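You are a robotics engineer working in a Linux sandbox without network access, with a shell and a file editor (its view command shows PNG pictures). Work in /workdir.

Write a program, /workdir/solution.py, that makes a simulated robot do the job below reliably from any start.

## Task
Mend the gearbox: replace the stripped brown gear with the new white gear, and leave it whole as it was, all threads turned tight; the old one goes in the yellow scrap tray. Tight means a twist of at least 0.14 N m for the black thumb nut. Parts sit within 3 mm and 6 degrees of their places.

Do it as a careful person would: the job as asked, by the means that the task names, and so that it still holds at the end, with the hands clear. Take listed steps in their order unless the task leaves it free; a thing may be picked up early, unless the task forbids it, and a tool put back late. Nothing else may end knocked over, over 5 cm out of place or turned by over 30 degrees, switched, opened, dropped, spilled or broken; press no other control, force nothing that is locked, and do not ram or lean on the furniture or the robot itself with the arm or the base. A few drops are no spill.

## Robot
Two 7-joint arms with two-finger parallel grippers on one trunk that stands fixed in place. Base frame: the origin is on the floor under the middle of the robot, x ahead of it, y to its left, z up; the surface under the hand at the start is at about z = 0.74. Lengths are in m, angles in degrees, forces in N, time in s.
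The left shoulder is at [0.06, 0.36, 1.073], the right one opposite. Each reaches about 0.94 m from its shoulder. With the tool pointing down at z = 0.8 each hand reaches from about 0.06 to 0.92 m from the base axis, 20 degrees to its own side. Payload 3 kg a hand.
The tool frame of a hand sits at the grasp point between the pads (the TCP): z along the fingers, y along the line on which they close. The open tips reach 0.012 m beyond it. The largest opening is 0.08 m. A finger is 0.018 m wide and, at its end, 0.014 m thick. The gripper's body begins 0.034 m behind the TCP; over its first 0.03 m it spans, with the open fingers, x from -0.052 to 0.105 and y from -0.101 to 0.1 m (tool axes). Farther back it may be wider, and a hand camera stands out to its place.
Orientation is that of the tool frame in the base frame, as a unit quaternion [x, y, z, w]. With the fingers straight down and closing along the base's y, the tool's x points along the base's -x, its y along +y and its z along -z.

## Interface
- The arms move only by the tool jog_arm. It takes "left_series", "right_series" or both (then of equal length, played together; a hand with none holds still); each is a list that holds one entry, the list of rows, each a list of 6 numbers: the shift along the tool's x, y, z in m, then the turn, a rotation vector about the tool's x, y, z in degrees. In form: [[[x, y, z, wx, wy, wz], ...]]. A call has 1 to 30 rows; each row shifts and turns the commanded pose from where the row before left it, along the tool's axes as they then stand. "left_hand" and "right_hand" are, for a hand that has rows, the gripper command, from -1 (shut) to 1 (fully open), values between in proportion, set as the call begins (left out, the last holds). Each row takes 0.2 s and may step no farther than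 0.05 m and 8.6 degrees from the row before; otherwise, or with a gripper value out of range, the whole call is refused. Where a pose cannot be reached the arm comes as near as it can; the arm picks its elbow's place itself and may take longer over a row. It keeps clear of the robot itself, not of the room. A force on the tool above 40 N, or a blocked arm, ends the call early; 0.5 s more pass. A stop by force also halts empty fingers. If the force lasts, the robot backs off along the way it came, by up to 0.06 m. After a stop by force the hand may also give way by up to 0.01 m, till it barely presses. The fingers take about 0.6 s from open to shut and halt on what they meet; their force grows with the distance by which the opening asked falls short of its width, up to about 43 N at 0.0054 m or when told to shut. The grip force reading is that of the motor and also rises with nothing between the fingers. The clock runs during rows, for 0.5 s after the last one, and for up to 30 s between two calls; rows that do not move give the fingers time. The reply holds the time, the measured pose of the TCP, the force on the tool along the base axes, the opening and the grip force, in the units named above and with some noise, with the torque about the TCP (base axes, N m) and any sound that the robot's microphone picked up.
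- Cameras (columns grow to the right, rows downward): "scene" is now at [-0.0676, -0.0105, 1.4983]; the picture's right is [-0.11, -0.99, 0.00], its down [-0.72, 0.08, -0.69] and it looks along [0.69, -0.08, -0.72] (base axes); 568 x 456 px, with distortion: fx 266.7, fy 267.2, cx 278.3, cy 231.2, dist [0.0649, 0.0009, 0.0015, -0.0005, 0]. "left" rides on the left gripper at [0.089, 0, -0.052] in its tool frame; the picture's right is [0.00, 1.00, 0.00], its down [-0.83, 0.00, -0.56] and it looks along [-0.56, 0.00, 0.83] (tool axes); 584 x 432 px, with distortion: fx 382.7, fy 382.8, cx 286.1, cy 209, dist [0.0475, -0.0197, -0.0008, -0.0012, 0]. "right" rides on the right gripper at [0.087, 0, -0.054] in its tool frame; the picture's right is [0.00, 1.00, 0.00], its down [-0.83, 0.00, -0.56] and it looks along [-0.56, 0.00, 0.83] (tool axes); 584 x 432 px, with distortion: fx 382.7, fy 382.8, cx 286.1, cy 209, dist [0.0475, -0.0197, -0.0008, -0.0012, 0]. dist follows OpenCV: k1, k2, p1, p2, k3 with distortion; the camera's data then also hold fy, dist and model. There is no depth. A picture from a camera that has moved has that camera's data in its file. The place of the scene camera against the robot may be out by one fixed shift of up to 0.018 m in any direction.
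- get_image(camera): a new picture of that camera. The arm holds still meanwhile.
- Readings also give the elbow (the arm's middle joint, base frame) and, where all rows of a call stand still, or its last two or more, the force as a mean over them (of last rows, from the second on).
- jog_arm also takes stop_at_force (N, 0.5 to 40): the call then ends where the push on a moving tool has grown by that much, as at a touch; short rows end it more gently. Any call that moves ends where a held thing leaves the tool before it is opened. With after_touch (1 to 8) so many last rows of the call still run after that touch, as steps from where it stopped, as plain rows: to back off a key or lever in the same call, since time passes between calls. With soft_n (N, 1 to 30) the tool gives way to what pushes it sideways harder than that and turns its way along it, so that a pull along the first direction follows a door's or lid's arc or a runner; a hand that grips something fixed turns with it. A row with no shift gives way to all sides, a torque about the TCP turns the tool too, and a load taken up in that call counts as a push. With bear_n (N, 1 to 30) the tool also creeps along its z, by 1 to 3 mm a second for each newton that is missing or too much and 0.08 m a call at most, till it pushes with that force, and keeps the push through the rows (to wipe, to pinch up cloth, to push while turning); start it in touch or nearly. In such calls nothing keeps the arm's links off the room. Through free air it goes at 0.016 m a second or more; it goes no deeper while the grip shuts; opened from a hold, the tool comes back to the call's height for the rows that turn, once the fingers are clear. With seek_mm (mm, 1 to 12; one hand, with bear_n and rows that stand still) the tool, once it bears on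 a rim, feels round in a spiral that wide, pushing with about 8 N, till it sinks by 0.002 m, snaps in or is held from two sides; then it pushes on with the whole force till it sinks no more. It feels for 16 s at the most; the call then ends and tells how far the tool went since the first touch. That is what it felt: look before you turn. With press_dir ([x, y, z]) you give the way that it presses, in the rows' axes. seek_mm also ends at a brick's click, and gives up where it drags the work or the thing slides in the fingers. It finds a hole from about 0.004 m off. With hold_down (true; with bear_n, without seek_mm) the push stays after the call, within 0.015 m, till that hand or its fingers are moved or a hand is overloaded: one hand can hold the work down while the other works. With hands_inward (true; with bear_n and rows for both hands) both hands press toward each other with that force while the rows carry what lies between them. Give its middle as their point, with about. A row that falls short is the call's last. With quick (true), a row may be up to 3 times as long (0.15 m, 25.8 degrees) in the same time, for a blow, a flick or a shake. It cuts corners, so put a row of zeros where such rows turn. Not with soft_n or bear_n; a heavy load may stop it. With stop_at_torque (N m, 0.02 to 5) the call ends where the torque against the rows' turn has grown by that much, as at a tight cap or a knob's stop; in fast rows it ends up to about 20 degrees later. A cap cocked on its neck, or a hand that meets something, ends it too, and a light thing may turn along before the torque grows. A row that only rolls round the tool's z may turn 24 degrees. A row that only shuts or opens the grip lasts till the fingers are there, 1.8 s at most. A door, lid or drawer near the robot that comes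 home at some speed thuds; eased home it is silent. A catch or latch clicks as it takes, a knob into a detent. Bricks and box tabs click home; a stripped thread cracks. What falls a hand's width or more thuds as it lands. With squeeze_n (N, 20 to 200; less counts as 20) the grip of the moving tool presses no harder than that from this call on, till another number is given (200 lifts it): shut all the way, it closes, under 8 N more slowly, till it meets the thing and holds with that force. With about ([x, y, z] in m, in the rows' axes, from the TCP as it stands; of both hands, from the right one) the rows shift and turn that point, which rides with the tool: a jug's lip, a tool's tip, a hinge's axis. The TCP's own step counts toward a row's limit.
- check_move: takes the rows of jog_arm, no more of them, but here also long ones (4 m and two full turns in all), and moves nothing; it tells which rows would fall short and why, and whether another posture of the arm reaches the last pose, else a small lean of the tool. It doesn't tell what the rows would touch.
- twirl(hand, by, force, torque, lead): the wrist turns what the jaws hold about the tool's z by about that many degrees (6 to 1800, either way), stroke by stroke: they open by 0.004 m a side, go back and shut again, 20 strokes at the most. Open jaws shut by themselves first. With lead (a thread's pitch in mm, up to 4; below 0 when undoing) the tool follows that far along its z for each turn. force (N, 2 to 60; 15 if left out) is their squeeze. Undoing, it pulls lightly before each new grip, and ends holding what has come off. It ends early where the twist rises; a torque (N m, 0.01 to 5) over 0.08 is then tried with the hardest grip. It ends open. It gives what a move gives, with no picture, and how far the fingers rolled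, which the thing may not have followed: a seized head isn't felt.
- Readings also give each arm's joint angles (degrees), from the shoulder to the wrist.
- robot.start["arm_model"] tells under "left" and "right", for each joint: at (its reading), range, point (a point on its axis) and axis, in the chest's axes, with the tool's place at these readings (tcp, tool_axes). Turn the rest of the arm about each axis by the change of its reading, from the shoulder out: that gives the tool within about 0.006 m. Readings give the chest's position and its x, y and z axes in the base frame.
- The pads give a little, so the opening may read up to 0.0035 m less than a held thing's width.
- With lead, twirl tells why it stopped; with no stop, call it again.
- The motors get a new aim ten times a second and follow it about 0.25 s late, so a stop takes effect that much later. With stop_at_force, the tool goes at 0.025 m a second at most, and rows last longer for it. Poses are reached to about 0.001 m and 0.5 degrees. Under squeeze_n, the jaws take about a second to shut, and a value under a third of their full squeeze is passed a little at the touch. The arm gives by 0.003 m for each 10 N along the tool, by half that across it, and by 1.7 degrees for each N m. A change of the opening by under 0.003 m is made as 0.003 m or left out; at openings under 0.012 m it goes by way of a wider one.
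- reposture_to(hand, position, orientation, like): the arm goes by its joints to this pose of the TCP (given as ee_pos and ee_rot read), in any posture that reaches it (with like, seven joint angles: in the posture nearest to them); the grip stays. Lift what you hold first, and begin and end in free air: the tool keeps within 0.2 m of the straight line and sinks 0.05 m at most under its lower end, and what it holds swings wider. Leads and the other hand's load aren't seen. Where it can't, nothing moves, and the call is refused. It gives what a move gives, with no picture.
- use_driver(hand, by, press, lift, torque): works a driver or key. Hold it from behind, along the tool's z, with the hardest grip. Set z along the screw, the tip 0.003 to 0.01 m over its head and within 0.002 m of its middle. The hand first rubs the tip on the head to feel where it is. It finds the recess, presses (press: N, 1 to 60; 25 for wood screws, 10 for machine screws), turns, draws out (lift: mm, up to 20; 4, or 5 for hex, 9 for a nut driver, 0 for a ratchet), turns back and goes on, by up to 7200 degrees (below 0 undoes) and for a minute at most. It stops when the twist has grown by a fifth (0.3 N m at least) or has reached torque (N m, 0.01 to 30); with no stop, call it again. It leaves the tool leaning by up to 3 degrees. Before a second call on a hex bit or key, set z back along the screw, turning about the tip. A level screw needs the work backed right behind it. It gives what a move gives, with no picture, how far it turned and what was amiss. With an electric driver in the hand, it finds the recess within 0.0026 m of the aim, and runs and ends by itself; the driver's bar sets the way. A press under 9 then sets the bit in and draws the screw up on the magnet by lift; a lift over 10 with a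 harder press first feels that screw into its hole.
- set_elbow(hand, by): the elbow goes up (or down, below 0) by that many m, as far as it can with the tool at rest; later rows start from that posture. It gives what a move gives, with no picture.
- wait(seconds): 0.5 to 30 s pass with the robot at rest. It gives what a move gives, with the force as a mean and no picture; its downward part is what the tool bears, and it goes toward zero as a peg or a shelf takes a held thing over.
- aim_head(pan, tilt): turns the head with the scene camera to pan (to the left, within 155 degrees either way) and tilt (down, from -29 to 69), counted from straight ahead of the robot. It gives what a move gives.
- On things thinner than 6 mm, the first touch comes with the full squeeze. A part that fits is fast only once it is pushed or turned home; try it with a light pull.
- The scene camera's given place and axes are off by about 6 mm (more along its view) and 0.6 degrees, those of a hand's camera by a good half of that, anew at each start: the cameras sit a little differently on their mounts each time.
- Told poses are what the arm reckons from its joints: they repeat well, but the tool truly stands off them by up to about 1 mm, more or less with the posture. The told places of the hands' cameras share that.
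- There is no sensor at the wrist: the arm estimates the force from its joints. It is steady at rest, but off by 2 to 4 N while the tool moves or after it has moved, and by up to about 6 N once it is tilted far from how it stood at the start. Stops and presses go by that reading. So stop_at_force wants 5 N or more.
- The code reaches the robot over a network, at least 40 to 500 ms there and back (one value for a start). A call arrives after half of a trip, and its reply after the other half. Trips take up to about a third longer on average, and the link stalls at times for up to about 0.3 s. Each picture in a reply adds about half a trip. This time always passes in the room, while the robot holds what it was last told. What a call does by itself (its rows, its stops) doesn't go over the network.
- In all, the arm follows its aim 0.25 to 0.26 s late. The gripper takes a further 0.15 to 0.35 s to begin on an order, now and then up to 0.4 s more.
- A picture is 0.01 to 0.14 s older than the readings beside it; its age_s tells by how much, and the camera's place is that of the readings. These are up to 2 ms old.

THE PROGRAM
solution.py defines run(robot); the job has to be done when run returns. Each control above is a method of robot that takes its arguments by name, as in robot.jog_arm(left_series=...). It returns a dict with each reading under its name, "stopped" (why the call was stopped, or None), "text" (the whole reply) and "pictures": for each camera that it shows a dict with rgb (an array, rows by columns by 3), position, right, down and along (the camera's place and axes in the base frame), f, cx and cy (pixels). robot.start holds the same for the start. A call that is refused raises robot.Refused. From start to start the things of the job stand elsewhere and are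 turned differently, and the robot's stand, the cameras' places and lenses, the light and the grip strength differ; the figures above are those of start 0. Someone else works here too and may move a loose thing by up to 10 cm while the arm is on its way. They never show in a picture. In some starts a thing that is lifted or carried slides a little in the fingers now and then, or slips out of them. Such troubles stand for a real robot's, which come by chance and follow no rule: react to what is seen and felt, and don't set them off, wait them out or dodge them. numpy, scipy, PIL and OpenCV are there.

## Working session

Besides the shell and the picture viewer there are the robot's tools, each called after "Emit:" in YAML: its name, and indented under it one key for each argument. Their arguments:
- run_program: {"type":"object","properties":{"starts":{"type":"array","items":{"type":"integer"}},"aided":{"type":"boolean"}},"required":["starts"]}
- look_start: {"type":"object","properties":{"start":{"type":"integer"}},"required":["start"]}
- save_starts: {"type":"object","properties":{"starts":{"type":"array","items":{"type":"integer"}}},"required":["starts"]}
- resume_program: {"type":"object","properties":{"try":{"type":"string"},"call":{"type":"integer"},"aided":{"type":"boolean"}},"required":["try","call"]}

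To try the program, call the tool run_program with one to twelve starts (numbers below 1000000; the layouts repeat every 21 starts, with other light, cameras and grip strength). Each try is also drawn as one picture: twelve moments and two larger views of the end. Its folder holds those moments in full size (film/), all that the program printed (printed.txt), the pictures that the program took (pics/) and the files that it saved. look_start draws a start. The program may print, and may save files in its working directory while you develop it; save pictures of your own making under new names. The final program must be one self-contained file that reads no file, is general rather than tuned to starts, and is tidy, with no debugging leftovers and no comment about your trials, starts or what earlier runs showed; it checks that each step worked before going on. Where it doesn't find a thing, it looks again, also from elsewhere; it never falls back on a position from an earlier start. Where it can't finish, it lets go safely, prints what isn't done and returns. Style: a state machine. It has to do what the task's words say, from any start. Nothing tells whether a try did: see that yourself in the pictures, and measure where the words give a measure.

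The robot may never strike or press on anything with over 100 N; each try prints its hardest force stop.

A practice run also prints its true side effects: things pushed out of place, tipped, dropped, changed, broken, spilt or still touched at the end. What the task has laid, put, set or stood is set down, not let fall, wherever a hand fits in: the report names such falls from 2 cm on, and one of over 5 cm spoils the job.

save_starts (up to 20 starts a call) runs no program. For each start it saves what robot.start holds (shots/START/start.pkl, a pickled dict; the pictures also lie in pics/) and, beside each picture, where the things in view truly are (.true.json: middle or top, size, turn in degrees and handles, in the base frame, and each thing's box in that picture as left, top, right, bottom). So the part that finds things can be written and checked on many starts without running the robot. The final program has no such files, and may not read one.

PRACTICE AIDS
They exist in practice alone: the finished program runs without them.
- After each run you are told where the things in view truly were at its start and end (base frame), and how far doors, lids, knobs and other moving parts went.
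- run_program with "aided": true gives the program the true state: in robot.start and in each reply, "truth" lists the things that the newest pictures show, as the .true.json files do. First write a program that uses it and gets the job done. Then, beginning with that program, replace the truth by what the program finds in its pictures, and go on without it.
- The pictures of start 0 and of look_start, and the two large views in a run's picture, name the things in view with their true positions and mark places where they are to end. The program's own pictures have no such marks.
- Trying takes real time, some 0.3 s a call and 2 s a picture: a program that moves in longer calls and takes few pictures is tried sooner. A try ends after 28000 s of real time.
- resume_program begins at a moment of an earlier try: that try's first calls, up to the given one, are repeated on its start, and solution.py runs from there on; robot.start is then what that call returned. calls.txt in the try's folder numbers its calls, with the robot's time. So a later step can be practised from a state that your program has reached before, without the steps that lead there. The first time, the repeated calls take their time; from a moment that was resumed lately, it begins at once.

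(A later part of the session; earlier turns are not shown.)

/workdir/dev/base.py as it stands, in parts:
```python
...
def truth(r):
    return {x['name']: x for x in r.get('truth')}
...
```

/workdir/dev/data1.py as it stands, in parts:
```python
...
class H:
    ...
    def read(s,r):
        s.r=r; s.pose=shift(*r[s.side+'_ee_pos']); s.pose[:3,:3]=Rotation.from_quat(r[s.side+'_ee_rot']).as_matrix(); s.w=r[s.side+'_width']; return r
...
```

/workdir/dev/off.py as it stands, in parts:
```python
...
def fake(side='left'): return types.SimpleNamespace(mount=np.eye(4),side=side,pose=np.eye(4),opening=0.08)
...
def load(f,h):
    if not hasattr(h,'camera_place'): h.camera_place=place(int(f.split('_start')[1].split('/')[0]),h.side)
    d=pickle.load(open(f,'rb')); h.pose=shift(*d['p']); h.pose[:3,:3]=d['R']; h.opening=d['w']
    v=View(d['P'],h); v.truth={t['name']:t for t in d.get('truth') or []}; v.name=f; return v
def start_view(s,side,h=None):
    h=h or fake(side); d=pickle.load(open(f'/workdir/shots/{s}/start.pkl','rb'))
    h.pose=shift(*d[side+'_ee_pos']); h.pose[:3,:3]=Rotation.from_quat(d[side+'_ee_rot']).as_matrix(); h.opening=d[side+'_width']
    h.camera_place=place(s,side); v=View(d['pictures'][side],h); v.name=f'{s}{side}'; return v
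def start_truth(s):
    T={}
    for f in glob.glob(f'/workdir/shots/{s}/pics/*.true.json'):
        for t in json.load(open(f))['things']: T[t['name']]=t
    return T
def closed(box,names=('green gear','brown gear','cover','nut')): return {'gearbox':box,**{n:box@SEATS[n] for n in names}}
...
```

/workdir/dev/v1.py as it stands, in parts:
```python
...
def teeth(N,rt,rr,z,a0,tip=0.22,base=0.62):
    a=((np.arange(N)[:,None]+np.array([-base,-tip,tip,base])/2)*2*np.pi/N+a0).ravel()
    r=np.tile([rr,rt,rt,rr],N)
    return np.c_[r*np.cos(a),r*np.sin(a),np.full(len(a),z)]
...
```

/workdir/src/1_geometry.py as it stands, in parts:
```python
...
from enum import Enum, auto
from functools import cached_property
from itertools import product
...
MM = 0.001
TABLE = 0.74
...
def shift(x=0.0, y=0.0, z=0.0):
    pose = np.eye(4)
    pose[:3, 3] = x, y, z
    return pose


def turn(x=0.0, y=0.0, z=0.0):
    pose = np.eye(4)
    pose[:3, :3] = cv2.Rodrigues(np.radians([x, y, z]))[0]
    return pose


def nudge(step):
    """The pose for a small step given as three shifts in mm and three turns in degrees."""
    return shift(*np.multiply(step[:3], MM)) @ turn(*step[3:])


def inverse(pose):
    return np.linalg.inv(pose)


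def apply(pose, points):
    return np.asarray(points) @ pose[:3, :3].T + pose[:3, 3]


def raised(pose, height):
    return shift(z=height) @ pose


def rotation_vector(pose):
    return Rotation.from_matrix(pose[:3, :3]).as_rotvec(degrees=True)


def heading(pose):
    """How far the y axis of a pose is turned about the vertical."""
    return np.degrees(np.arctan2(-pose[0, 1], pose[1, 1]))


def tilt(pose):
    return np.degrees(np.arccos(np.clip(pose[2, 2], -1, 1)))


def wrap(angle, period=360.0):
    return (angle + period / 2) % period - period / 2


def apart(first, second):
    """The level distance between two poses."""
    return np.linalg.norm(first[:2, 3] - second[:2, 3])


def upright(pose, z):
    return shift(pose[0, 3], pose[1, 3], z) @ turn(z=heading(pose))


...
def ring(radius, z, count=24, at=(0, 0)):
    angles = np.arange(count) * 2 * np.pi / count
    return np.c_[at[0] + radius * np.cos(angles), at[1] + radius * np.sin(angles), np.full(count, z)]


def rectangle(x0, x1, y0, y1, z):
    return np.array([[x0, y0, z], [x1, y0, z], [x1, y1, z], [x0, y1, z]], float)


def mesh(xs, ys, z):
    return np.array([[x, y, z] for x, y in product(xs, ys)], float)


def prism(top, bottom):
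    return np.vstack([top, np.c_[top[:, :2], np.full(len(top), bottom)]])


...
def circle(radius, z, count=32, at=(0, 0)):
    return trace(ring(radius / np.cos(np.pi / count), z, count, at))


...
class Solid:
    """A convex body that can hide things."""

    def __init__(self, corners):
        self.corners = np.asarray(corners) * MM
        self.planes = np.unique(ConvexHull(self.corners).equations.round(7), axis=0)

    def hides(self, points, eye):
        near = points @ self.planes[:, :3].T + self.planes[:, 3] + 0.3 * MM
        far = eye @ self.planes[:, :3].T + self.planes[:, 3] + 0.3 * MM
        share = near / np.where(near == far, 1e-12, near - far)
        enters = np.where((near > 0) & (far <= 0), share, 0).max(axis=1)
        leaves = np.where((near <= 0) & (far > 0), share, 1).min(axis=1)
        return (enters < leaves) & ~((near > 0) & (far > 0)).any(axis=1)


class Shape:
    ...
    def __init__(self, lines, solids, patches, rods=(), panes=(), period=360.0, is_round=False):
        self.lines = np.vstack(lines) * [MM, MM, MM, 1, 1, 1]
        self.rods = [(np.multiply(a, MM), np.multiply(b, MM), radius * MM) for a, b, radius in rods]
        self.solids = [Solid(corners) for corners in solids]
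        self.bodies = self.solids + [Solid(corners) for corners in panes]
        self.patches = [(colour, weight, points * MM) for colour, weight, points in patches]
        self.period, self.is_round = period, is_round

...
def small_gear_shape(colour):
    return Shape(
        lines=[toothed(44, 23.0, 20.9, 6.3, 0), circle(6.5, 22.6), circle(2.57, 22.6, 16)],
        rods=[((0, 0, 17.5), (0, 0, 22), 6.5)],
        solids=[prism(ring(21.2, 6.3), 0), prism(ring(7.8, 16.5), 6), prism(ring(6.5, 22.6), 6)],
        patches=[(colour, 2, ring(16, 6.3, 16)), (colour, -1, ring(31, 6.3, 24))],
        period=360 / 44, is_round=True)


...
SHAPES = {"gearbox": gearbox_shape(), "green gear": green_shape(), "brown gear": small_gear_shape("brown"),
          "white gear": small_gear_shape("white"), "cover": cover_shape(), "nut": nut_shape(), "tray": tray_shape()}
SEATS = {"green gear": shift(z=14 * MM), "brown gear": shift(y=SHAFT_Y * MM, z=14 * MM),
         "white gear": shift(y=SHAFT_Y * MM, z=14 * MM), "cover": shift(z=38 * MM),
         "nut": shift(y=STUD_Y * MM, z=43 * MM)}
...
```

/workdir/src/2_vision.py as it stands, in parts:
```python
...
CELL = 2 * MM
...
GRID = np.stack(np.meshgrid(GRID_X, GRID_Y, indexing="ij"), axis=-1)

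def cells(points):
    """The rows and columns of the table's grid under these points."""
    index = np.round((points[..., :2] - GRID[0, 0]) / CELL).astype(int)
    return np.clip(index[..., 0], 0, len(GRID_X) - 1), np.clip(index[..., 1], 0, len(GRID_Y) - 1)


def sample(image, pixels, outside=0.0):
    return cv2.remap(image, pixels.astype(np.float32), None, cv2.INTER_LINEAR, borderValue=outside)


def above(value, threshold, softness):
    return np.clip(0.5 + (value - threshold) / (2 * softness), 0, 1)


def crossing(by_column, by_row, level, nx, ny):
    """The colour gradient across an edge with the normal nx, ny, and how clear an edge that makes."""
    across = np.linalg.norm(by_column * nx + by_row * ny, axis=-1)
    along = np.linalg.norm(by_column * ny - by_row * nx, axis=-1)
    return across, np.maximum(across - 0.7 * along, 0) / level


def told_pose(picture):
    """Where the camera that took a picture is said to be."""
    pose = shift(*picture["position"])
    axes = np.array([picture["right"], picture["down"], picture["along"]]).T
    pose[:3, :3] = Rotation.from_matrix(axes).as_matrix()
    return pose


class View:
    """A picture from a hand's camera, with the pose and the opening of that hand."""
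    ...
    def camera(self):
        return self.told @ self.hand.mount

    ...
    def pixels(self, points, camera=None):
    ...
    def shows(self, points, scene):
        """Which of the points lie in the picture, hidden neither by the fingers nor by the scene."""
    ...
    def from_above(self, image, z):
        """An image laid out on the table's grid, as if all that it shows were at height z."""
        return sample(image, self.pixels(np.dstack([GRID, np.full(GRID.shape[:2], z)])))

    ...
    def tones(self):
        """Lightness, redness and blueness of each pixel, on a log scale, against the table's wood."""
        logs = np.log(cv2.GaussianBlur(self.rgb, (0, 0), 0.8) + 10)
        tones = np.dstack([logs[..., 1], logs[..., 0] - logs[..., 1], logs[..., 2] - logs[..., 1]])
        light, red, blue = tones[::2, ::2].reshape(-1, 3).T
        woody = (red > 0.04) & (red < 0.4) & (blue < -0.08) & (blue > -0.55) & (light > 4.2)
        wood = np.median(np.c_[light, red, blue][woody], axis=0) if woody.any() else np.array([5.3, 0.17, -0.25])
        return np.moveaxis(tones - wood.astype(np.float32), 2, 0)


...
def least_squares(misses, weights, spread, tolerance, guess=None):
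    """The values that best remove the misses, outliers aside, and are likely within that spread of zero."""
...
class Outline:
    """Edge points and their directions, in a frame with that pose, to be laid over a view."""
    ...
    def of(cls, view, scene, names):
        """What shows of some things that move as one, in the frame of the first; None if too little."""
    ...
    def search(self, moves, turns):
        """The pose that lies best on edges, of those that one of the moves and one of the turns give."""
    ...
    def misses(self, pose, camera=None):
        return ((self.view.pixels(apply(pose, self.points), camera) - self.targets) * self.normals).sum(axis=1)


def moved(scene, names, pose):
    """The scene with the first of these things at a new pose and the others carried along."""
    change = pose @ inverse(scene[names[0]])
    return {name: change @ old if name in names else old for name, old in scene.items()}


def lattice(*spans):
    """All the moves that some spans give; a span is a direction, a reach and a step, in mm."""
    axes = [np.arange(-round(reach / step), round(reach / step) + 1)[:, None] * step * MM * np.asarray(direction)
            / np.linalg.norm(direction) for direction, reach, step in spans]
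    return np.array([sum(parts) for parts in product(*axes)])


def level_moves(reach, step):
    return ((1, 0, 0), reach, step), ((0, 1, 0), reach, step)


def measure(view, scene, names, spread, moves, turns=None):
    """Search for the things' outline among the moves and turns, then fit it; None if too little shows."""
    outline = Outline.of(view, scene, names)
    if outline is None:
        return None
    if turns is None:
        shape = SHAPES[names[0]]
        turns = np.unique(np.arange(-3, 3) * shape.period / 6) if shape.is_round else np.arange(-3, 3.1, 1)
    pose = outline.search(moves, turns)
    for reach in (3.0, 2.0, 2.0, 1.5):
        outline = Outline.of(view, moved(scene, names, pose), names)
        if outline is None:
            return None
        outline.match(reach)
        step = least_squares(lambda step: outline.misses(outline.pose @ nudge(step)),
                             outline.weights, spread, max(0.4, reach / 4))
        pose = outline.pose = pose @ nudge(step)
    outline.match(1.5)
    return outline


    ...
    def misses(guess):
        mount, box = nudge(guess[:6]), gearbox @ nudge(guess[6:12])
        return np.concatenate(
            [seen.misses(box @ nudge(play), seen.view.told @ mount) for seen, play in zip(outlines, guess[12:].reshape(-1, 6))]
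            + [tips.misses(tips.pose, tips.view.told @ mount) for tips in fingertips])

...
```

```bash
cd /workdir/dev && cat > t7.py <<'E'
from off import *
from collections import defaultdict
M=pickle.load(open('mounts.pkl','rb')); S=defaultdict(list)
def take(tag,v,pose,pts,sc):
    P=apply(pose,np.asarray(pts)*MM); ok=v.shows(P,sc)
    if ok.sum()<3: return
    uv=v.pixels(P[ok]); S[tag].append(np.array([sample(np.ascontiguousarray(t),uv[None])[0] for t in v.tones]).T)
def boxy(tag,v,b):
    sc=closed(b)
    take(tag+'green/cover',v,b,ring(17,29.2,16),sc); take(tag+'brown/cover',v,b,ring(15,20.5,16,(0,31))[2:7],sc); take(tag+'red',v,b,mesh((44,48,54),(55,59,63),30),sc)
    take(tag+'handle',v,b,mesh((-9,0,9),(13,18),59.1),sc); take(tag+'nut',v,b,ring(7,57.1,8,(0,-43)),sc); take(tag+'plate',v,b,mesh((-26,26),np.arange(-54,40,12),12.1),sc)
wood=[]
for s in range(40):
    T=start_truth(s); box=shift(*T['large green gear']['centre'][:2],TABLE)
    for side in ('left','right'):
        v=start_view(s,side); sc=closed(box); names=['gearbox','cover','nut']
        o=measure(v,sc,names,[5,5,.5,.3,.3,1],lattice(*level_moves(12,1)),[0]); d=np.eye(4)
        if o and len(o.points)>250 and o.quality>.5: boxy('far ',v,o.pose); d=shift(*(o.pose[:3,3]-box[:3,3]))
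        else: continue
        w=d@shift(*T['new white gear']['centre'][:2],TABLE); take('far white',v,w,ring(15,6.5,16),{'white gear':w}); take('far wood near white',v,w,ring(31,0,16),{'white gear':w,**closed(o.pose)})
        if 'yellow scrap tray' in T:
            t=d@shift(*T['yellow scrap tray']['centre'][:2],TABLE)@turn(z=T['yellow scrap tray']['yaw']); take('far tray',v,t,mesh(np.arange(-45,46,10),np.arange(-35,36,10),15),{})
for (s,side),(mount,b) in M.items():
    T=start_truth(s)
    for f in glob.glob(f'../runs/011_start{s}/v_{side}_*.pkl'):
        h=fake(side); h.mount=mount; v=load(f,h); boxy('near ',v,b)
        if 'new white gear' in v.truth:
            t=v.truth['new white gear']; w=shift(*t['centre'][:2],t['foot_top_z'][0]); take('held white' if h.opening<.02 else 'near white',v,w,ring(15,6.5,16),{'white gear':w})
            if h.opening>.02: take('near wood near white',v,w,ring(31,0,16),{'white gear':w,**closed(b)})
        t=shift(*T['yellow scrap tray']['centre'][:2],TABLE)@turn(z=T['yellow scrap tray']['yaw'])
        if h.opening>.02: take('near tray',v,t,mesh(np.arange(-45,46,10),np.arange(-35,36,10),15),closed(b))
m0=nudge([0.03,6.8,.7,0,.38,.08])
for f in glob.glob('../runs/00[78]_start0/v_*.pkl')+glob.glob('../runs/010_start0/v_*.pkl'):
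    h=fake(); h.mount=m0; v=load(f,h); sc={}
    for n,k in (('green gear','large green gear'),('brown gear','stripped brown gear')):
        if k in v.truth: sc[n]=shift(*v.truth[k]['centre'][:2],v.truth[k]['foot_top_z'][0])@shift(0,-.0006,.0003)
    if 'clear gearbox cover' in v.truth and abs(v.truth['clear gearbox cover']['centre'][1]-.028)<.03: continue
    for n,p in sc.items(): take('open '+n+(' low' if v.tool[2,3]-p[2,3]<.04 else ''),v,p,ring(16,15.2 if 'green' in n else 6.5,16),sc)
for k,L in sorted(S.items()):
    A=np.vstack(L); med=np.array([np.median(x,0) for x in L])
    print(f'{k:24s}{len(L):3d}',*[f'{n} '+' '.join(f'{x:5.2f}' for x in np.percentile(A[:,i],[3,20,50,80,97]))+' |' for i,n in enumerate('LRB')])
E
python3 t7.py
```

```text
far brown/cover          58 L -0.57 -0.50 -0.45 -0.41  0.25 | R -0.14 -0.12 -0.11 -0.08 -0.01 | B -0.12  0.00  0.02  0.04  0.20 |
far green/cover          69 L -0.84 -0.66 -0.53 -0.40  0.34 | R -0.35 -0.33 -0.29 -0.24 -0.13 | B  0.06  0.11  0.13  0.16  0.20 |
far handle               55 L -1.32 -1.26 -1.18 -0.92 -0.81 | R -0.15 -0.13 -0.12 -0.10 -0.04 | B  0.14  0.17  0.18  0.19  0.21 |
far nut                  54 L -1.38 -1.33 -0.98 -0.71 -0.46 | R -0.16 -0.14 -0.12 -0.09 -0.02 | B  0.07  0.14  0.18  0.19  0.21 |
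far plate                69 L -0.80 -0.53 -0.29  0.12  0.28 | R -0.23 -0.16 -0.15 -0.14 -0.11 | B  0.14  0.16  0.18  0.20  0.21 |
far red                  56 L -1.08 -0.94 -0.81 -0.62 -0.48 | R  0.38  0.53  0.65  0.77  0.87 | B  0.01  0.05  0.11  0.14  0.15 |
far tray                 47 L -0.93 -0.43 -0.22 -0.12 -0.07 | R  0.05  0.06  0.07  0.10  0.17 | B -1.13 -0.79 -0.58 -0.49 -0.40 |
far white                44 L  0.03  0.09  0.13  0.17  0.25 | R -0.14 -0.13 -0.13 -0.12 -0.09 | B  0.14  0.15  0.15  0.16  0.18 |
far wood near white      49 L -0.09 -0.04 -0.00  0.04  0.11 | R -0.03 -0.01  0.00  0.01  0.02 | B -0.02 -0.01  0.00  0.01  0.04 |
held white               24 L -0.82 -0.70 -0.57 -0.48 -0.42 | R -0.14 -0.13 -0.12 -0.12 -0.11 | B  0.11  0.13  0.14  0.15  0.16 |
near brown/cover         64 L -0.64 -0.43 -0.37 -0.28 -0.17 | R -0.15 -0.14 -0.13 -0.09 -0.04 | B -0.05  0.02  0.06  0.09  0.12 |
near green/cover         54 L -0.76 -0.56 -0.47 -0.36 -0.25 | R -0.33 -0.31 -0.28 -0.25 -0.12 | B  0.08  0.13  0.15  0.16  0.18 |
near handle              42 L -1.60 -1.37 -1.13 -1.00 -0.87 | R -0.15 -0.14 -0.13 -0.12 -0.11 | B  0.16  0.18  0.19  0.20  0.21 |
near nut                 54 L -1.63 -1.43 -1.23 -1.09 -0.82 | R -0.15 -0.14 -0.13 -0.12 -0.09 | B  0.15  0.17  0.19  0.20  0.21 |
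near plate               66 L -1.14 -0.55 -0.25 -0.03  0.26 | R -0.24 -0.22 -0.16 -0.15 -0.12 | B  0.08  0.16  0.19  0.20  0.22 |
near red                 52 L -1.09 -0.86 -0.72 -0.60 -0.43 | R  0.16  0.44  0.63  0.78  0.87 | B  0.03  0.09  0.14  0.16  0.17 |
near tray                27 L -0.90 -0.47 -0.23 -0.03  0.17 | R  0.07  0.08  0.09  0.11  0.18 | B -1.20 -0.96 -0.89 -0.73 -0.54 |
near white               38 L -0.07  0.07  0.15  0.24  0.28 | R -0.14 -0.14 -0.14 -0.13 -0.12 | B  0.15  0.16  0.17  0.17  0.18 |
near wood near white     43 L -0.20 -0.07  0.01  0.08  0.18 | R -0.08 -0.01 -0.00  0.01  0.02 | B -0.02 -0.01  0.00  0.01  0.07 |
open brown gear          27 L -1.46 -0.51 -0.33 -0.12 -0.01 | R -0.28  0.03  0.03  0.04  0.05 | B -0.33 -0.31 -0.28 -0.23 -0.18 |
open brown gear low       9 L -1.21 -0.68 -0.41 -0.11  0.20 | R -0.50  0.01  0.03  0.04  0.05 | B -0.31 -0.29 -0.26 -0.20 -0.16 |
open green gear          27 L -0.77 -0.57 -0.45 -0.31 -0.23 | R -0.83 -0.78 -0.66 -0.55 -0.46 | B -0.10 -0.08 -0.05 -0.00  0.03 |
open green gear low      12 L -1.09 -0.95 -0.84 -0.53 -0.39 | R -1.02 -0.96 -0.84 -0.57 -0.51 | B -0.14 -0.12 -0.09 -0.01  0.02 |
```

```bash
cd /workdir && python3 - <<'E'
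s=open('src/2_vision.py').read()
s=s.replace('''        return np.moveaxis(tones - wood.astype(np.float32), 2, 0)
''','''        return cv2.split(tones - wood.astype(np.float32))

    def colour(self, name):
        """For each pixel, from 0 to 1, how well it matches a colour."""
        match = np.ones(self.rgb.shape[:2], np.float32)
        for tone, (low, high), softness in zip(self.tones, COLOURS[name], (0.12, 0.025, 0.025)):
            match *= np.clip(0.5 + np.minimum(tone - low, high - tone) / (2 * softness), 0, 1)
        return match


# ---------------------------------------------------------------------------- finding by colours

def spot(view, name, others, z=TABLE, count=3):
    """Where the view shows the colours of a thing that stands at height z: poses with scores, best first."""
    shape, uncovered = SHAPES[name], view.uncovered(others)
    border = int(0.1 / CELL)
    layers = [np.pad(view.from_above((2 * view.colour(colour) - 1) * uncovered, z + points[0, 2]), border)
              for colour, _, points in shape.patches]
    total = sum(abs(weight) for _, weight, _ in shape.patches)

    def scores(angle, row, column, height, width):
        result = np.zeros((height, width), np.float32)
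        for layer, (_, weight, points) in zip(layers, shape.patches):
            corners = np.round(apply(turn(z=angle), points)[:, :2] / CELL).astype(int) + [border + row, border + column]
            result += weight / total / len(points) * sum(layer[i:i + height, j:j + width] for i, j in corners)
        return result

    angles = [0.0] if shape.is_round else np.arange(0, shape.period, 10.0)
    maps = np.array([scores(angle, 0, 0, *GRID.shape[:2]) for angle in angles])
    best, found = cv2.GaussianBlur(maps.max(axis=0), (0, 0), 1.5), []
    for _ in range(count):
        row, column = np.unravel_index(best.argmax(), best.shape)
        near = [0.0] if shape.is_round else angles[maps[:, row, column].argmax()] + np.arange(-14, 15, 2)
        fits = np.array([scores(angle, row, column, 1, 1)[0, 0] for angle in near])
        angle = np.mean(np.compress(fits >= fits.max() - 0.03, near))
        found.append((shift(*GRID[row, column], z) @ turn(z=angle), float(fits.max())))
        cv2.circle(best, (int(column), int(row)), int(0.025 / CELL), -1.0, -1)
    return sorted(found, key=lambda item: -item[1])


def has_colour(view, scene, name):
    """Whether a thing of the scene shows its main colour where it should."""
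    colour, _, points = SHAPES[name].patches[0]
    points = apply(scene[name], points)
    points = points[view.shows(points, {key: pose for key, pose in scene.items() if key != name})]
    return len(points) > 0 and sample(view.colour(colour), view.pixels(points)[None]).mean() > 0.45
''')
a=s.index('def above('); b=s.index('def crossing(')
s=s[:a]+s[b:]
s=s.replace('''

def cells(points):''','''
# Ranges of lightness, redness and blueness: natural logarithms, counted from the table's wood.
COLOURS = {"wood": ((-0.9, 9), (-0.07, 0.15), (-0.2, 0.08)),
           "white": ((-0.45, 9), (-0.2, -0.07), (0.08, 0.3)),
           "black": ((-9, -0.7), (-0.22, 0.0), (0.03, 0.4)),
           "green": ((-9, 9), (-9, -0.25), (-0.3, 0.25)),
           "brown": ((-1.2, 9), (-0.05, 0.15), (-0.43, -0.15)),
           "yellow": ((-9, 9), (-0.05, 0.3), (-9, -0.38)),
           "red": ((-9, 9), (0.3, 9), (-0.1, 9))}


def cells(points):''')
a=s.index('    pose = outline.search(moves, turns)'); b=s.index('    outline.match(1.5)\n    return outline')
s=s[:a]+'''    found, step = outline.search(moves, turns), np.zeros(6)
    for reach in (3.0, 2.0, 2.0, 1.5):
        outline = Outline.of(view, moved(scene, names, found @ nudge(step)), names)
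        if outline is None:
            return None
        outline.match(reach)
        step = least_squares(lambda guess: outline.misses(found @ nudge(guess)),
                             outline.weights, spread, max(0.4, reach / 4), step)
    outline.pose = found @ nudge(step)
'''+s[b:]
open('src/2_vision.py','w').write(s)
E
cat > dev/t8.py <<'E'
from off import *
KEY={'gearbox':'large green gear','white gear':'new white gear','tray':'yellow scrap tray'}
for s in range(int(sys.argv[1]),int(sys.argv[2])):
    T=start_truth(s); line=f'{s:2d}'; t0=time.time()
    views=[start_view(s,side) for side in ('left','right')]
    for n,k in KEY.items():
        line+=f' |{n[:3]}'
        for v in views:
            tr=shift(*T[k]['centre'][:2],TABLE)@turn(z=T[k]['yaw']+(90 if n=='gearbox' else 0))
            c=spot(v,n,{}); good=[x for x in c if apart(x[0],tr)<0.025]; bad=[x[1] for x in c if apart(x[0],tr)>=0.04]
            line+=(f' {good[0][1]:.2f}/{apart(good[0][0],tr)*1000:2.0f}'+(f'/{wrap(heading(good[0][0])-heading(tr),SHAPES[n].period):3.0f}' if n!='white gear' else '') if good else ' ---    ')+f' ({max(bad+[0]):.2f})'
    print(line,round(time.time()-t0,1))
E
cd dev; python3 t8.py 0 20 > ../tmp/o1 & cd /workdir/dev; python3 t8.py 20 40 > ../tmp/o2; wait; cat ../tmp/o1 ../tmp/o2
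```

```text
 0 |gea 0.74/ 9/ -2 (0.33) 0.91/ 9/ -4 (0.29) |whi 1.00/ 8 (0.75) ---     (0.67) |tra ---     (0.20) 1.00/ 5/ -1 (0.00) 0.9
 1 |gea 0.48/ 6/ -1 (0.32) 0.96/ 8/ -1 (0.32) |whi 1.00/ 6 (0.37) 1.00/ 8 (0.65) |tra 0.20/20/ 21 (0.20) 1.00/ 9/  0 (0.00) 0.8
 2 |gea 0.82/10/ -1 (0.33) 0.48/ 1/ -3 (0.30) |whi 1.00/ 8 (0.64) ---     (0.66) |tra ---     (0.20) 1.00/ 4/  0 (0.00) 0.8
 3 |gea 0.82/ 6/ -1 (0.45) 0.71/ 4/ -6 (0.33) |whi 0.99/ 5 (0.74) 0.95/ 2 (0.63) |tra 0.44/23/ 86 (0.27) 1.00/ 4/  0 (0.00) 0.8
 4 |gea 0.53/ 5/  1 (0.47) 0.57/ 7/ -1 (0.31) |whi ---     (0.58) 1.00/ 6 (0.66) |tra 0.62/ 4/  1 (0.36) 0.95/ 6/ -1 (0.00) 0.8
 5 |gea 0.85/ 3/ -1 (0.66) 0.29/10/  4 (0.30) |whi 0.87/ 1 (0.76) 0.76/ 5 (0.76) |tra ---     (0.19) 0.88/ 2/  0 (0.00) 0.8
 6 |gea 0.86/ 3/  0 (0.51) 0.93/ 6/ -4 (0.33) |whi ---     (0.73) ---     (0.67) |tra ---     (0.18) 0.95/ 3/  0 (0.00) 0.8
 7 |gea 0.71/ 6/ -1 (0.64) ---     (0.33) |whi 1.00/ 6 (0.74) ---     (0.65) |tra 0.56/ 5/ -4 (0.00) 0.33/12/  1 (0.20) 0.8
 8 |gea ---     (0.65) 0.98/ 7/ -1 (0.37) |whi 1.00/ 6 (0.66) ---     (0.75) |tra ---     (0.20) 0.99/ 3/ -2 (0.00) 0.9
 9 |gea 0.47/ 8/  1 (0.39) 0.90/ 6/ -3 (0.33) |whi 0.83/ 4 (0.40) 0.91/ 5 (0.67) |tra ---     (0.20) 1.00/ 7/  2 (0.00) 0.8
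10 |gea 0.81/ 8/ -1 (0.50) ---     (0.33) |whi 1.00/ 6 (0.74) ---     (0.65) |tra 0.88/12/ 89 (0.00) 0.90/ 5/ -1 (0.00) 0.8
11 |gea 0.74/ 3/ -1 (0.22) ---     (0.33) |whi 0.84/ 4 (0.66) ---     (0.74) |tra ---     (0.20) 0.69/ 8/ -2 (0.00) 0.7
12 |gea 0.66/ 1/ -2 (0.33) 0.67/10/  0 (0.33) |whi 1.00/ 3 (0.80) ---     (0.64) |tra 0.66/14/  3 (0.00) 1.00/ 6/  0 (0.00) 0.8
13 |gea 0.83/ 5/ -1 (0.64) 0.80/ 3/ -2 (0.33) |whi ---     (0.75) 0.86/ 3 (0.66) |tra ---     (0.18) 1.00/ 4/  0 (0.00) 0.8
14 |gea 0.38/ 5/ -3 (0.32) 0.85/ 1/ -2 (0.33) |whi 0.97/ 3 (0.69) ---     (0.66) |tra 0.51/ 7/ 86 (0.00) 0.81/ 6/  1 (0.00) 0.8
15 |gea 0.76/ 1/  0 (0.33) 0.58/15/  1 (0.30) |whi 1.00/ 2 (0.41) 0.98/12 (0.67) |tra 1.00/ 2/ -1 (0.00) 1.00/ 9/  0 (0.00) 0.7
16 |gea 0.43/ 5/  0 (0.28) 0.83/17/ -1 (0.33) |whi 0.97/ 1 (0.31) 0.93/15 (0.67) |tra ---     (0.20) 1.00/12/  0 (0.00) 0.8
17 |gea 0.57/16/  6 (0.33) 0.37/ 5/ -4 (0.30) |whi 1.00/10 (0.68) ---     (0.65) |tra ---     (0.20) 0.98/ 2/ -3 (0.00) 0.7
18 |gea 0.60/ 4/  1 (0.38) 0.97/ 9/ -2 (0.37) |whi 0.99/ 2 (0.76) ---     (0.67) |tra ---     (0.20) 1.00/ 6/ -1 (0.00) 0.7
19 |gea 0.62/ 8/  1 (0.31) ---     (0.33) |whi ---     (0.68) 1.00/ 1 (0.65) |tra 1.00/ 4/ -1 (0.00) ---     (0.20) 0.8
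20 |gea 0.56/ 5/ -2 (0.33) 0.79/ 1/ -1 (0.32) |whi 1.00/ 3 (0.70) ---     (0.79) |tra ---     (0.20) 0.95/ 6/  0 (0.00) 0.9
21 |gea 0.67/ 9/  0 (0.33) 0.89/ 4/ -2 (0.33) |whi 0.99/ 3 (0.73) ---     (0.66) |tra ---     (0.20) 1.00/ 3/  0 (0.00) 0.8
22 |gea 0.81/10/ -1 (0.33) 0.54/13/ -2 (0.30) |whi 1.00/ 6 (0.59) ---     (0.76) |tra 0.34/ 4/  6 (0.19) 1.00/ 8/ -1 (0.00) 0.8
23 |gea ---     (0.50) 0.61/ 5/  0 (0.33) |whi 1.00/ 9 (0.64) ---     (0.71) |tra ---     (0.20) 1.00/ 6/ -1 (0.00) 0.8
24 |gea 0.77/ 5/  0 (0.51) ---     (0.30) |whi 0.66/ 5 (0.69) 1.00/ 4 (0.67) |tra ---     (0.20) 1.00/ 4/  0 (0.00) 0.8
25 |gea 0.68/10/ -1 (0.58) 0.83/ 7/ -3 (0.32) |whi ---     (0.61) 0.99/ 6 (0.64) |tra 0.86/ 6/ -6 (0.00) 0.42/16/ -6 (0.00) 0.7
26 |gea 0.82/ 6/ -1 (0.48) 0.35/ 5/ -2 (0.30) |whi ---     (0.71) 0.99/ 1 (0.67) |tra ---     (0.20) 1.00/ 1/  0 (0.00) 0.7
27 |gea 0.81/ 3/ -1 (0.46) 0.98/ 3/ -1 (0.38) |whi 1.00/ 2 (0.64) ---     (0.74) |tra ---     (0.20) 0.57/ 1/ -0 (0.00) 0.8
28 |gea ---     (0.56) 0.82/ 3/  0 (0.33) |whi 1.00/ 5 (0.67) ---     (0.67) |tra 0.36/ 5/-89 (0.00) 1.00/ 3/  1 (0.00) 0.8
29 |gea 0.51/ 5/  0 (0.61) 0.39/13/  1 (0.29) |whi 1.00/ 6 (0.74) ---     (0.68) |tra ---     (0.19) 1.00/ 9/ -0 (0.00) 0.8
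30 |gea 0.61/11/  0 (0.19) 0.64/ 5/ -3 (0.32) |whi 1.00/10 (0.64) ---     (0.64) |tra ---     (0.20) 0.98/ 3/ -1 (0.00) 0.8
31 |gea 0.84/ 4/ -2 (0.52) ---     (0.33) |whi 1.00/ 1 (0.75) ---     (0.74) |tra 0.44/15/ 89 (0.00) 1.00/ 6/  0 (0.00) 0.8
32 |gea 0.84/11/ -1 (0.52) 0.93/ 9/ -2 (0.30) |whi 1.00/12 (0.75) 0.97/ 6 (0.65) |tra ---     (0.20) 1.00/ 5/  0 (0.00) 0.8
33 |gea 0.50/ 4/  1 (0.32) 0.89/ 3/  0 (0.33) |whi 1.00/ 3 (0.51) ---     (0.63) |tra 0.65/14/  1 (0.00) 1.00/ 1/  0 (0.00) 0.8
34 |gea 0.85/ 5/ -1 (0.61) 0.94/ 4/ -3 (0.27) |whi 1.00/ 3 (0.72) 1.00/ 3 (0.67) |tra 0.18/22/ 38 (0.20) 1.00/ 3/  1 (0.00) 0.8
35 |gea ---     (0.50) 0.56/ 5/ -2 (0.33) |whi 1.00/ 2 (0.43) ---     (0.67) |tra ---     (0.20) 0.76/ 5/ -0 (0.00) 0.8
36 |gea 0.24/ 7/  6 (0.22) 0.39/ 7/ -9 (0.27) |whi 0.57/ 5 (0.23) ---     (0.66) |tra 0.97/ 4/ -0 (0.00) 0.88/10/ -3 (0.00) 0.7
37 |gea 0.78/ 9/ -2 (0.32) 0.53/ 9/ -3 (0.33) |whi 0.99/ 5 (0.44) ---     (0.66) |tra 0.50/12/ 86 (0.00) 1.00/ 8/ -1 (0.00) 0.8
38 |gea 0.85/ 5/ -1 (0.33) 0.61/ 7/ -4 (0.30) |whi 1.00/ 4 (0.75) ---     (0.66) |tra 0.51/12/ 86 (0.00) 1.00/ 2/ -1 (0.00) 0.8
39 |gea ---     (0.53) 0.58/ 7/ -2 (0.33) |whi 1.00/ 6 (0.68) ---     (0.64) |tra ---     (0.20) 1.00/ 5/  0 (0.00) 0.7
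```

```bash
cd /workdir && python3 - <<'E'
s=open('src/1_geometry.py').read()
s=s.replace('''patches=[(colour, 2, ring(16, 6.3, 16)), (colour, -1, ring(31, 6.3, 24))],''','''patches=[(colour, 2, ring(18, 6.3, 24)), (colour, -1.5, ring(30, 6.3, 24))],''')
s=s.replace('''        self.planes = np.unique(ConvexHull(self.corners).equations.round(7), axis=0)
''','''        self.planes = np.unique(ConvexHull(self.corners).equations.round(7), axis=0)

    def distance(self, points):
        """About how far the nearest of the points is from the body; below 0 if it is inside."""
        return (points @ self.planes[:, :3].T + self.planes[:, 3]).max(axis=1).min()
''').replace('"""A convex body that can hide things."""','"""A convex body."""')
s=s.replace('''        self.patches = [(colour''','''        self.corners = np.vstack([body.corners for body in self.bodies])
        self.patches = [(colour''')
open('src/1_geometry.py','w').write(s)
E
cat > src/3_hand.py <<'E'

# ---------------------------------------------------------------------------- the hands

DOWN = turn(y=180)
STILL = [0.0] * 6
FINGER_LENGTH = 12 * MM             # from the TCP to the tips
WRIST_BACK, WRIST_ASIDE = 0.2069, 0.088
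ARM_LENGTH = 0.7194                 # from the shoulder to the wrist, with the elbow at its stop
WRIST_TURN = 110.0                  # how far a hand may head away from the line to its shoulder
FAST, GENTLE, GUARDED, CREEP = 0.045, 0.03, 0.005, 0.002     # m a row


class Setback(Exception):
    """A step has not worked out, and may be begun anew."""


class Hand:
    """One arm with its gripper and its camera."""

    def __init__(self, robot, side):
        self.robot, self.side, self.sign = robot, side, 1 if side == "left" else -1
        self.shoulder = np.add(robot.start["chest position"], robot.start["arm_model"][side]["point"][0])
        self.rest = shift(0.42, 0.46 * self.sign, 1.05) @ DOWN
        self.pose, self.opening, self.wrist = np.eye(4), 0.0, 0.0
        self.read(robot.start)
        self.camera_place = inverse(self.pose) @ told_pose(robot.start["pictures"][side])
        self.mount, self.calibrated = np.eye(4), False
        self.load, self.hold = None, np.eye(4)      # what it holds, and that thing's pose in the tool frame

    def read(self, reply):
        self.pose = shift(*reply[f"{self.side}_ee_pos"])
        self.pose[:3, :3] = Rotation.from_quat(reply[f"{self.side}_ee_rot"]).as_matrix()
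        self.opening = reply[f"{self.side}_width"]
        self.wrist = reply[f"{self.side}_joint angles"][6]
        return reply

    def bearing(self, pose):
        """The heading of the line from the shoulder to a pose."""
        x, y = pose[:2, 3] - self.shoulder[:2]
        return np.degrees(np.arctan2(y, x))

    def reach_left(self, tool):
        """How much farther the arm could stretch with the tool at that pose."""
        outward = np.r_[tool[:2, 3] - self.shoulder[:2], 0.0]
        outward -= tool[:3, 2] * (outward @ tool[:3, 2])
        wrist = tool[:3, 3] - WRIST_BACK * tool[:3, 2] - WRIST_ASIDE * outward / np.linalg.norm(outward)
        return ARM_LENGTH - np.linalg.norm(wrist - self.shoulder)

    def within_reach(self, tool):
        """The pose, drawn towards the shoulder as far as the arm needs."""
        while self.reach_left(tool) < 0.015 and apart(tool, shift(*self.shoulder)) > 0.4:
            tool = shift(*apply(turn(z=self.bearing(tool)), [-0.005, 0, 0])) @ tool
        return tool

    def rows(self, legs):
        """The rows that lead through some legs, each a pose and a pace, turning the way the wrist can."""
        wound = self.bearing(self.pose) + self.sign * self.wrist
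        poses, wound = [self.pose], wound + wrap(heading(self.pose) - wound)
        for goal, pace in legs:
            start, final = poses[-1], self.bearing(goal) + wrap(heading(goal) - self.bearing(goal))
            if abs(wrap(final - wound)) < 20:
                final = wound + wrap(final - wound)
            unwound = turn(z=-wound) @ start
            lean = rotation_vector(inverse(unwound) @ turn(z=-final) @ goal)
            way = goal[:3, 3] - start[:3, 3]
            count = int(np.ceil(max(np.linalg.norm(way) / pace, (abs(final - wound) + np.linalg.norm(lean)) / 8.3, 1)))
            for share in np.arange(1, count + 1) / count:
                pose = turn(z=wound + share * (final - wound)) @ unwound @ turn(*share * lean)
                pose[:3, 3] = start[:3, 3] + share * way
                poses.append(pose)
            wound = final
        steps = [inverse(a) @ b for a, b in zip(poses, poses[1:])]
        return [np.r_[step[:3, 3], rotation_vector(step)].tolist() for step in steps]

    def jog(self, rows, opening=None, **options):
        """Play the rows; return whether all of them were played."""
        if opening is not None:
            options[f"{self.side}_hand"] = float(np.clip(opening / 0.04 - 1, -1, 1))
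        for first in range(0, len(rows), 30):
            reply = self.read(self.robot.jog_arm(**{f"{self.side}_series": [rows[first:first + 30]]}, **options))
            if self.load and self.opening < PARTS[self.load].width - 4 * MM:
                raise Setback(f"the {self.load} has slipped out of the fingers")
            if reply["stopped"] or "out of reach" in reply["text"]:
                return False
        return True

    def travel(self, goal, opening=None):
        """Go through free air, first up if the hand is low."""
        pace = GENTLE if self.load else FAST
        for _ in range(3):
            climb = min(goal[2, 3], TABLE + 0.085) - self.pose[2, 3]
            legs = [(raised(self.pose, climb), GENTLE)] if climb > 0.01 else []
            self.jog(self.rows(legs + [(goal, pace)]) + [STILL], opening, **({} if legs or not self.load else {}))
            if np.linalg.norm(self.pose[:3, 3] - goal[:3, 3]) < 0.01 and abs(wrap(heading(self.pose) - heading(goal))) < 5:
                return
        raise Setback(f"the {self.side} hand does not get where it should")

    def feel(self, *legs, force=8.0):
        """Move through the legs till the tool meets something."""
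        return self.jog(self.rows(legs), stop_at_force=force)

    def set_fingers(self, opening):
        self.jog([STILL] * 3, opening)

    def look(self):
        view = View(self.robot.get_image(camera=self.side)["pictures"][self.side], self)
        self.pose = view.tool
        return view

    def twirl(self, **options):
        """Turn what stands between the fingers; return why that stopped, and how far the fingers rolled."""
        reply = self.read(self.robot.twirl(hand=self.side, **options))
        return reply["stopped"] or "", reply.get("fingers rolled", 0.0)
E
python3 - <<'E'
s=open('/workdir/src/3_hand.py').read()
s=s.replace(", opening, **({} if legs or not self.load else {}))",", opening)")
open('/workdir/src/3_hand.py','w').write(s)
E
cat > src/4_bench.py <<'E'

# ---------------------------------------------------------------------------- what is known of the table

# How a part is taken: its width at the grip, the opening to come with, and the height of the
# fingertips over its foot. pin is the height over the table at which it meets its shaft or stud,
# home the height at which its foot comes to rest there.
Part = namedtuple("Part", "width opening tips pin home")
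PARTS = {"nut": Part(20.4 * MM, 32 * MM, 3 * MM, 54 * MM, 49 * MM),
         "cover": Part(14.2 * MM, 30 * MM, 8 * MM, 54 * MM, 38 * MM),
         "green gear": Part(13.3 * MM, 24 * MM, 16.2 * MM, 43 * MM, 14 * MM),
         "brown gear": Part(12.3 * MM, 24 * MM, 11 * MM, 43 * MM, 14 * MM),
         "white gear": Part(12.3 * MM, 24 * MM, 11 * MM, 43 * MM, 14 * MM)}

TRAY_FLOOR = 4 * MM
LEANS = (0, 6, 12, 18)
GRIPPER_BODY = Solid(prism(rectangle(-52, 105, -101, 101, -34), -90))
BODY_POINTS = mesh(np.linspace(-52, 105, 9), np.linspace(-101, 101, 11), -34) * MM
UNFIT = 100.0           # a cost at which a pose must not be used


def grip_on(name, angle, lean):
    """The tool's pose on a part, in the part's frame; a lean about the jaws' line lengthens the reach."""
    tips = PARTS[name].tips + 9 * MM * abs(np.sin(np.radians(lean)))
    return shift(z=tips) @ turn(z=angle) @ DOWN @ turn(y=-lean) @ shift(z=-FINGER_LENGTH)


@lru_cache
def hand_bodies(opening):
    """The open fingers and the gripper's body as solids, and points all over their lower parts."""
    profile = [(0, 12), (14.5, 12), (14.5, 4), (15, -4), (22, -12), (0, -12), (0, -34), (32, -34)]
    fingers = [Solid([[x, side * (opening / 2 / MM + y), z] for x in (-9, 0, 9) for y, z in part])
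               for side in (-1, 1) for part in (profile[:4] + [(0, -4), (7, 12)], profile[3:])]
    return fingers + [GRIPPER_BODY], np.vstack([finger.corners for finger in fingers] + [BODY_POINTS])


class Bench:
    """Where the things stand, which of them are fitted in the gearbox, and where the table is bare."""

    def __init__(self):
        self.scene, self.fitted = {}, ["brown gear", "green gear", "cover", "nut"]
        self.bare = np.zeros(GRID.shape[:2], bool)
        self.clutter = np.zeros(GRID.shape[:2], bool)

    def seat(self, name):
        return self.scene["gearbox"] @ SEATS[name]

    def without(self, *names):
        return {name: pose for name, pose in self.scene.items() if name not in names}

    def place_gearbox(self, pose):
        if "gearbox" in self.scene:
            self.scene = moved(self.scene, ["gearbox"] + self.fitted, pose)
        else:
            self.scene.update({"gearbox": pose}, **{name: pose @ SEATS[name] for name in self.fitted})

    def gearbox_parts(self):
        """The things whose outlines tell where the gearbox is."""
        return ["gearbox"] + [name for name in ("cover", "nut") if name in self.fitted]

    def on_gearbox(self, name):
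        plate = SHAPES["gearbox"].solids[0]
        corners = apply(inverse(self.scene["gearbox"]) @ self.scene[name], SHAPES[name].corners)
        return plate.distance(corners * [1, 1, 0] + [0, 0, 5 * MM]) < 5 * MM or plate.distance(corners.mean(axis=0)[None] * [1, 1, 0]) <= 0

    def in_tray(self, name):
        x, y, z = (inverse(self.scene["tray"]) @ self.scene[name])[:3, 3]
        return abs(x) < 35 * MM and abs(y) < 25 * MM and z < 10 * MM

    def map_table(self, view):
        """Note where the view shows bare wood, and where things that are not known."""
        seen = view.from_above(view.uncovered(self.scene), TABLE) > 0.99
        seen &= np.linalg.norm(GRID - view.eye[:2], axis=-1) < 2 * (view.eye[2] - TABLE)
        wood = cv2.blur(view.from_above(view.colour("wood"), TABLE), (3, 3)) > 0.4
        self.bare[seen], self.clutter[seen] = wood[seen], ~wood[seen]

    def room(self, name):
        """For each cell of the table, the distance to the nearest thing other than this one, or to the edge."""
        free = self.bare.astype(np.uint8)
        for other, pose in self.without(name).items():
            rows, columns = cells(apply(pose, SHAPES[other].corners))
            cv2.fillConvexPoly(free, cv2.convexHull(np.c_[columns, rows].astype(np.int32)), 0)
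        return cv2.distanceTransform(free, cv2.DIST_L2, 5) * CELL

    def clearance(self, tool, opening, ignored):
        """The smallest gap between an open hand at that pose and the table or the known things on it."""
        solids, points = hand_bodies(opening)
        gap = apply(tool, points)[:, 2].min() - TABLE + 4 * MM
        for name, pose in self.without(*ignored).items():
            if apart(pose, tool) < 0.26:
                relative = inverse(pose) @ tool
                theirs, ours = apply(inverse(relative), SHAPES[name].corners), apply(relative, points)
                gap = min([gap] + [solid.distance(theirs) for solid in solids]
                          + [body.distance(ours) for body in SHAPES[name].bodies])
        return gap

    def cost(self, hand, tool, name, ignored=()):
        """How awkward it is for the hand to take or leave a part with its tool at that pose."""
        reach, aside = hand.reach_left(tool), abs(wrap(heading(tool) - hand.bearing(tool)))
        if reach < -0.002 or aside > WRIST_TURN:
            return 2 * UNFIT
        gap = self.clearance(tool, PARTS[name].opening, (name, *ignored))
        points = apply(tool, hand_bodies(PARTS[name].opening)[1])
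        crowding = np.mean(self.clutter[cells(points)] * np.clip((TABLE + 0.065 - points[:, 2]) / 0.015, 0, 2))
        return (UNFIT * (gap < 1.5 * MM) + 0.6 * max(0.0, 7 - gap / MM) + 0.2 * max(0.0, 25 - reach / MM)
                + 20 * crowding + 0.01 * aside + 0.2 * (180 - tilt(tool)))

    def best_pose(self, hand, name, target, hold, ignored=()):
        """The cheapest way to leave a part, held like that, at the target: the cost and the part's pose.

        A round part may be turned about its axis by whole teeth.
        """
        shape = SHAPES[name]
        if not shape.is_round:
            return self.cost(hand, target @ inverse(hold), name, ignored), target
        spins = np.arange(-180, 180, 15.0)
        if shape.period:
            spins = np.round(spins / shape.period) * shape.period
        habit = 0.03 if name == "green gear" else 0.002
        poses = [target @ turn(z=spin) for spin in spins]
        costs = [self.cost(hand, pose @ inverse(hold), name, ignored) + habit * abs(spin) for pose, spin in zip(poses, spins)]
        return min(costs), poses[int(np.argmin(costs))]

    def best_grip(self, hand, name, target=None, ignored=(), leans=LEANS):
        """The cheapest grip on a part where it stands, with regard to its target: the cost and the grip."""
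        source, is_round = self.scene[name], SHAPES[name].is_round
        angles = hand.bearing(source) - heading(source) + np.arange(-100, 101, 10) if is_round else (0, 180)
        best = np.inf, None
        for lean in leans:
            grips = [grip_on(name, angle, lean) for angle in angles]
            costs = np.array([self.cost(hand, source @ grip, name, ignored) for grip in grips])
            for index in np.argsort(costs)[:4]:
                if costs[index] < min(best[0], 2 * UNFIT):
                    later = 0.0 if target is None else self.best_pose(hand, name, target, inverse(grips[index]), ignored)[0]
                    best = min(best, (costs[index] + later, grips[index]), key=lambda item: item[0])
        return best

    def free_spot(self, hand, also=None):
        """A bare place for what the hand holds, which the hand named by also can reach too; or None."""
        name, carried = hand.load, upright(hand.pose @ hand.hold, TABLE)
        if not SHAPES[name].is_round:
            carried = upright(self.seat(name), TABLE)
        footprint = apply(turn(z=heading(carried)), SHAPES[name].corners[::3 if SHAPES[name].is_round else 1])
        footprint = np.vstack([footprint * share for share in np.linspace(0, 1, 5)])
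        places = GRID[::5, ::5][self.bare[::5, ::5]]
        room = self.room(name)[cells(places[:, None] + footprint[:, :2])].min(axis=1)
        costs = (np.linalg.norm(places - self.scene["gearbox"][:2, 3], axis=1) * 10
                 + 100 * np.maximum(0.04 - room, 0) + UNFIT * (room < 0.018))
        for user in (hand, also or hand):
            span = np.linalg.norm(places - user.shoulder[:2], axis=1)
            costs += 60 * np.maximum(span - 0.73, 0) + UNFIT * (span > 0.79)
        best = UNFIT, None
        for index in np.argsort(costs)[:60:2]:
            if costs[index] < best[0]:
                cost, pose = self.best_pose(hand, name, shift(*places[index] - carried[:2, 3]) @ carried, hand.hold)
                best = min(best, (costs[index] + cost, pose), key=lambda item: item[0])
        return best[1]
E
sed -i 's/from functools import cached_property/from functools import cached_property, lru_cache/' src/1_geometry.py
grep -n "fingers rolled" -r runs/005_start0/*.txt | head -2 | cut -c1-100; python3 - <<'E'
import pickle
d=pickle.load(open('/workdir/shots/0/start.pkl','rb')); print(d['chest position'])
E
```

```text
runs/005_start0/printed.txt:15:twirl: t=84.0 p=[ 0.7348 -0.0227  0.7992] rv=[ 0.57 -0.46  0.46] f=[ 
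runs/005_start0/printed.txt:39:fingers rolled: -720.0
[0.0001, 0.0, 1.073]
```

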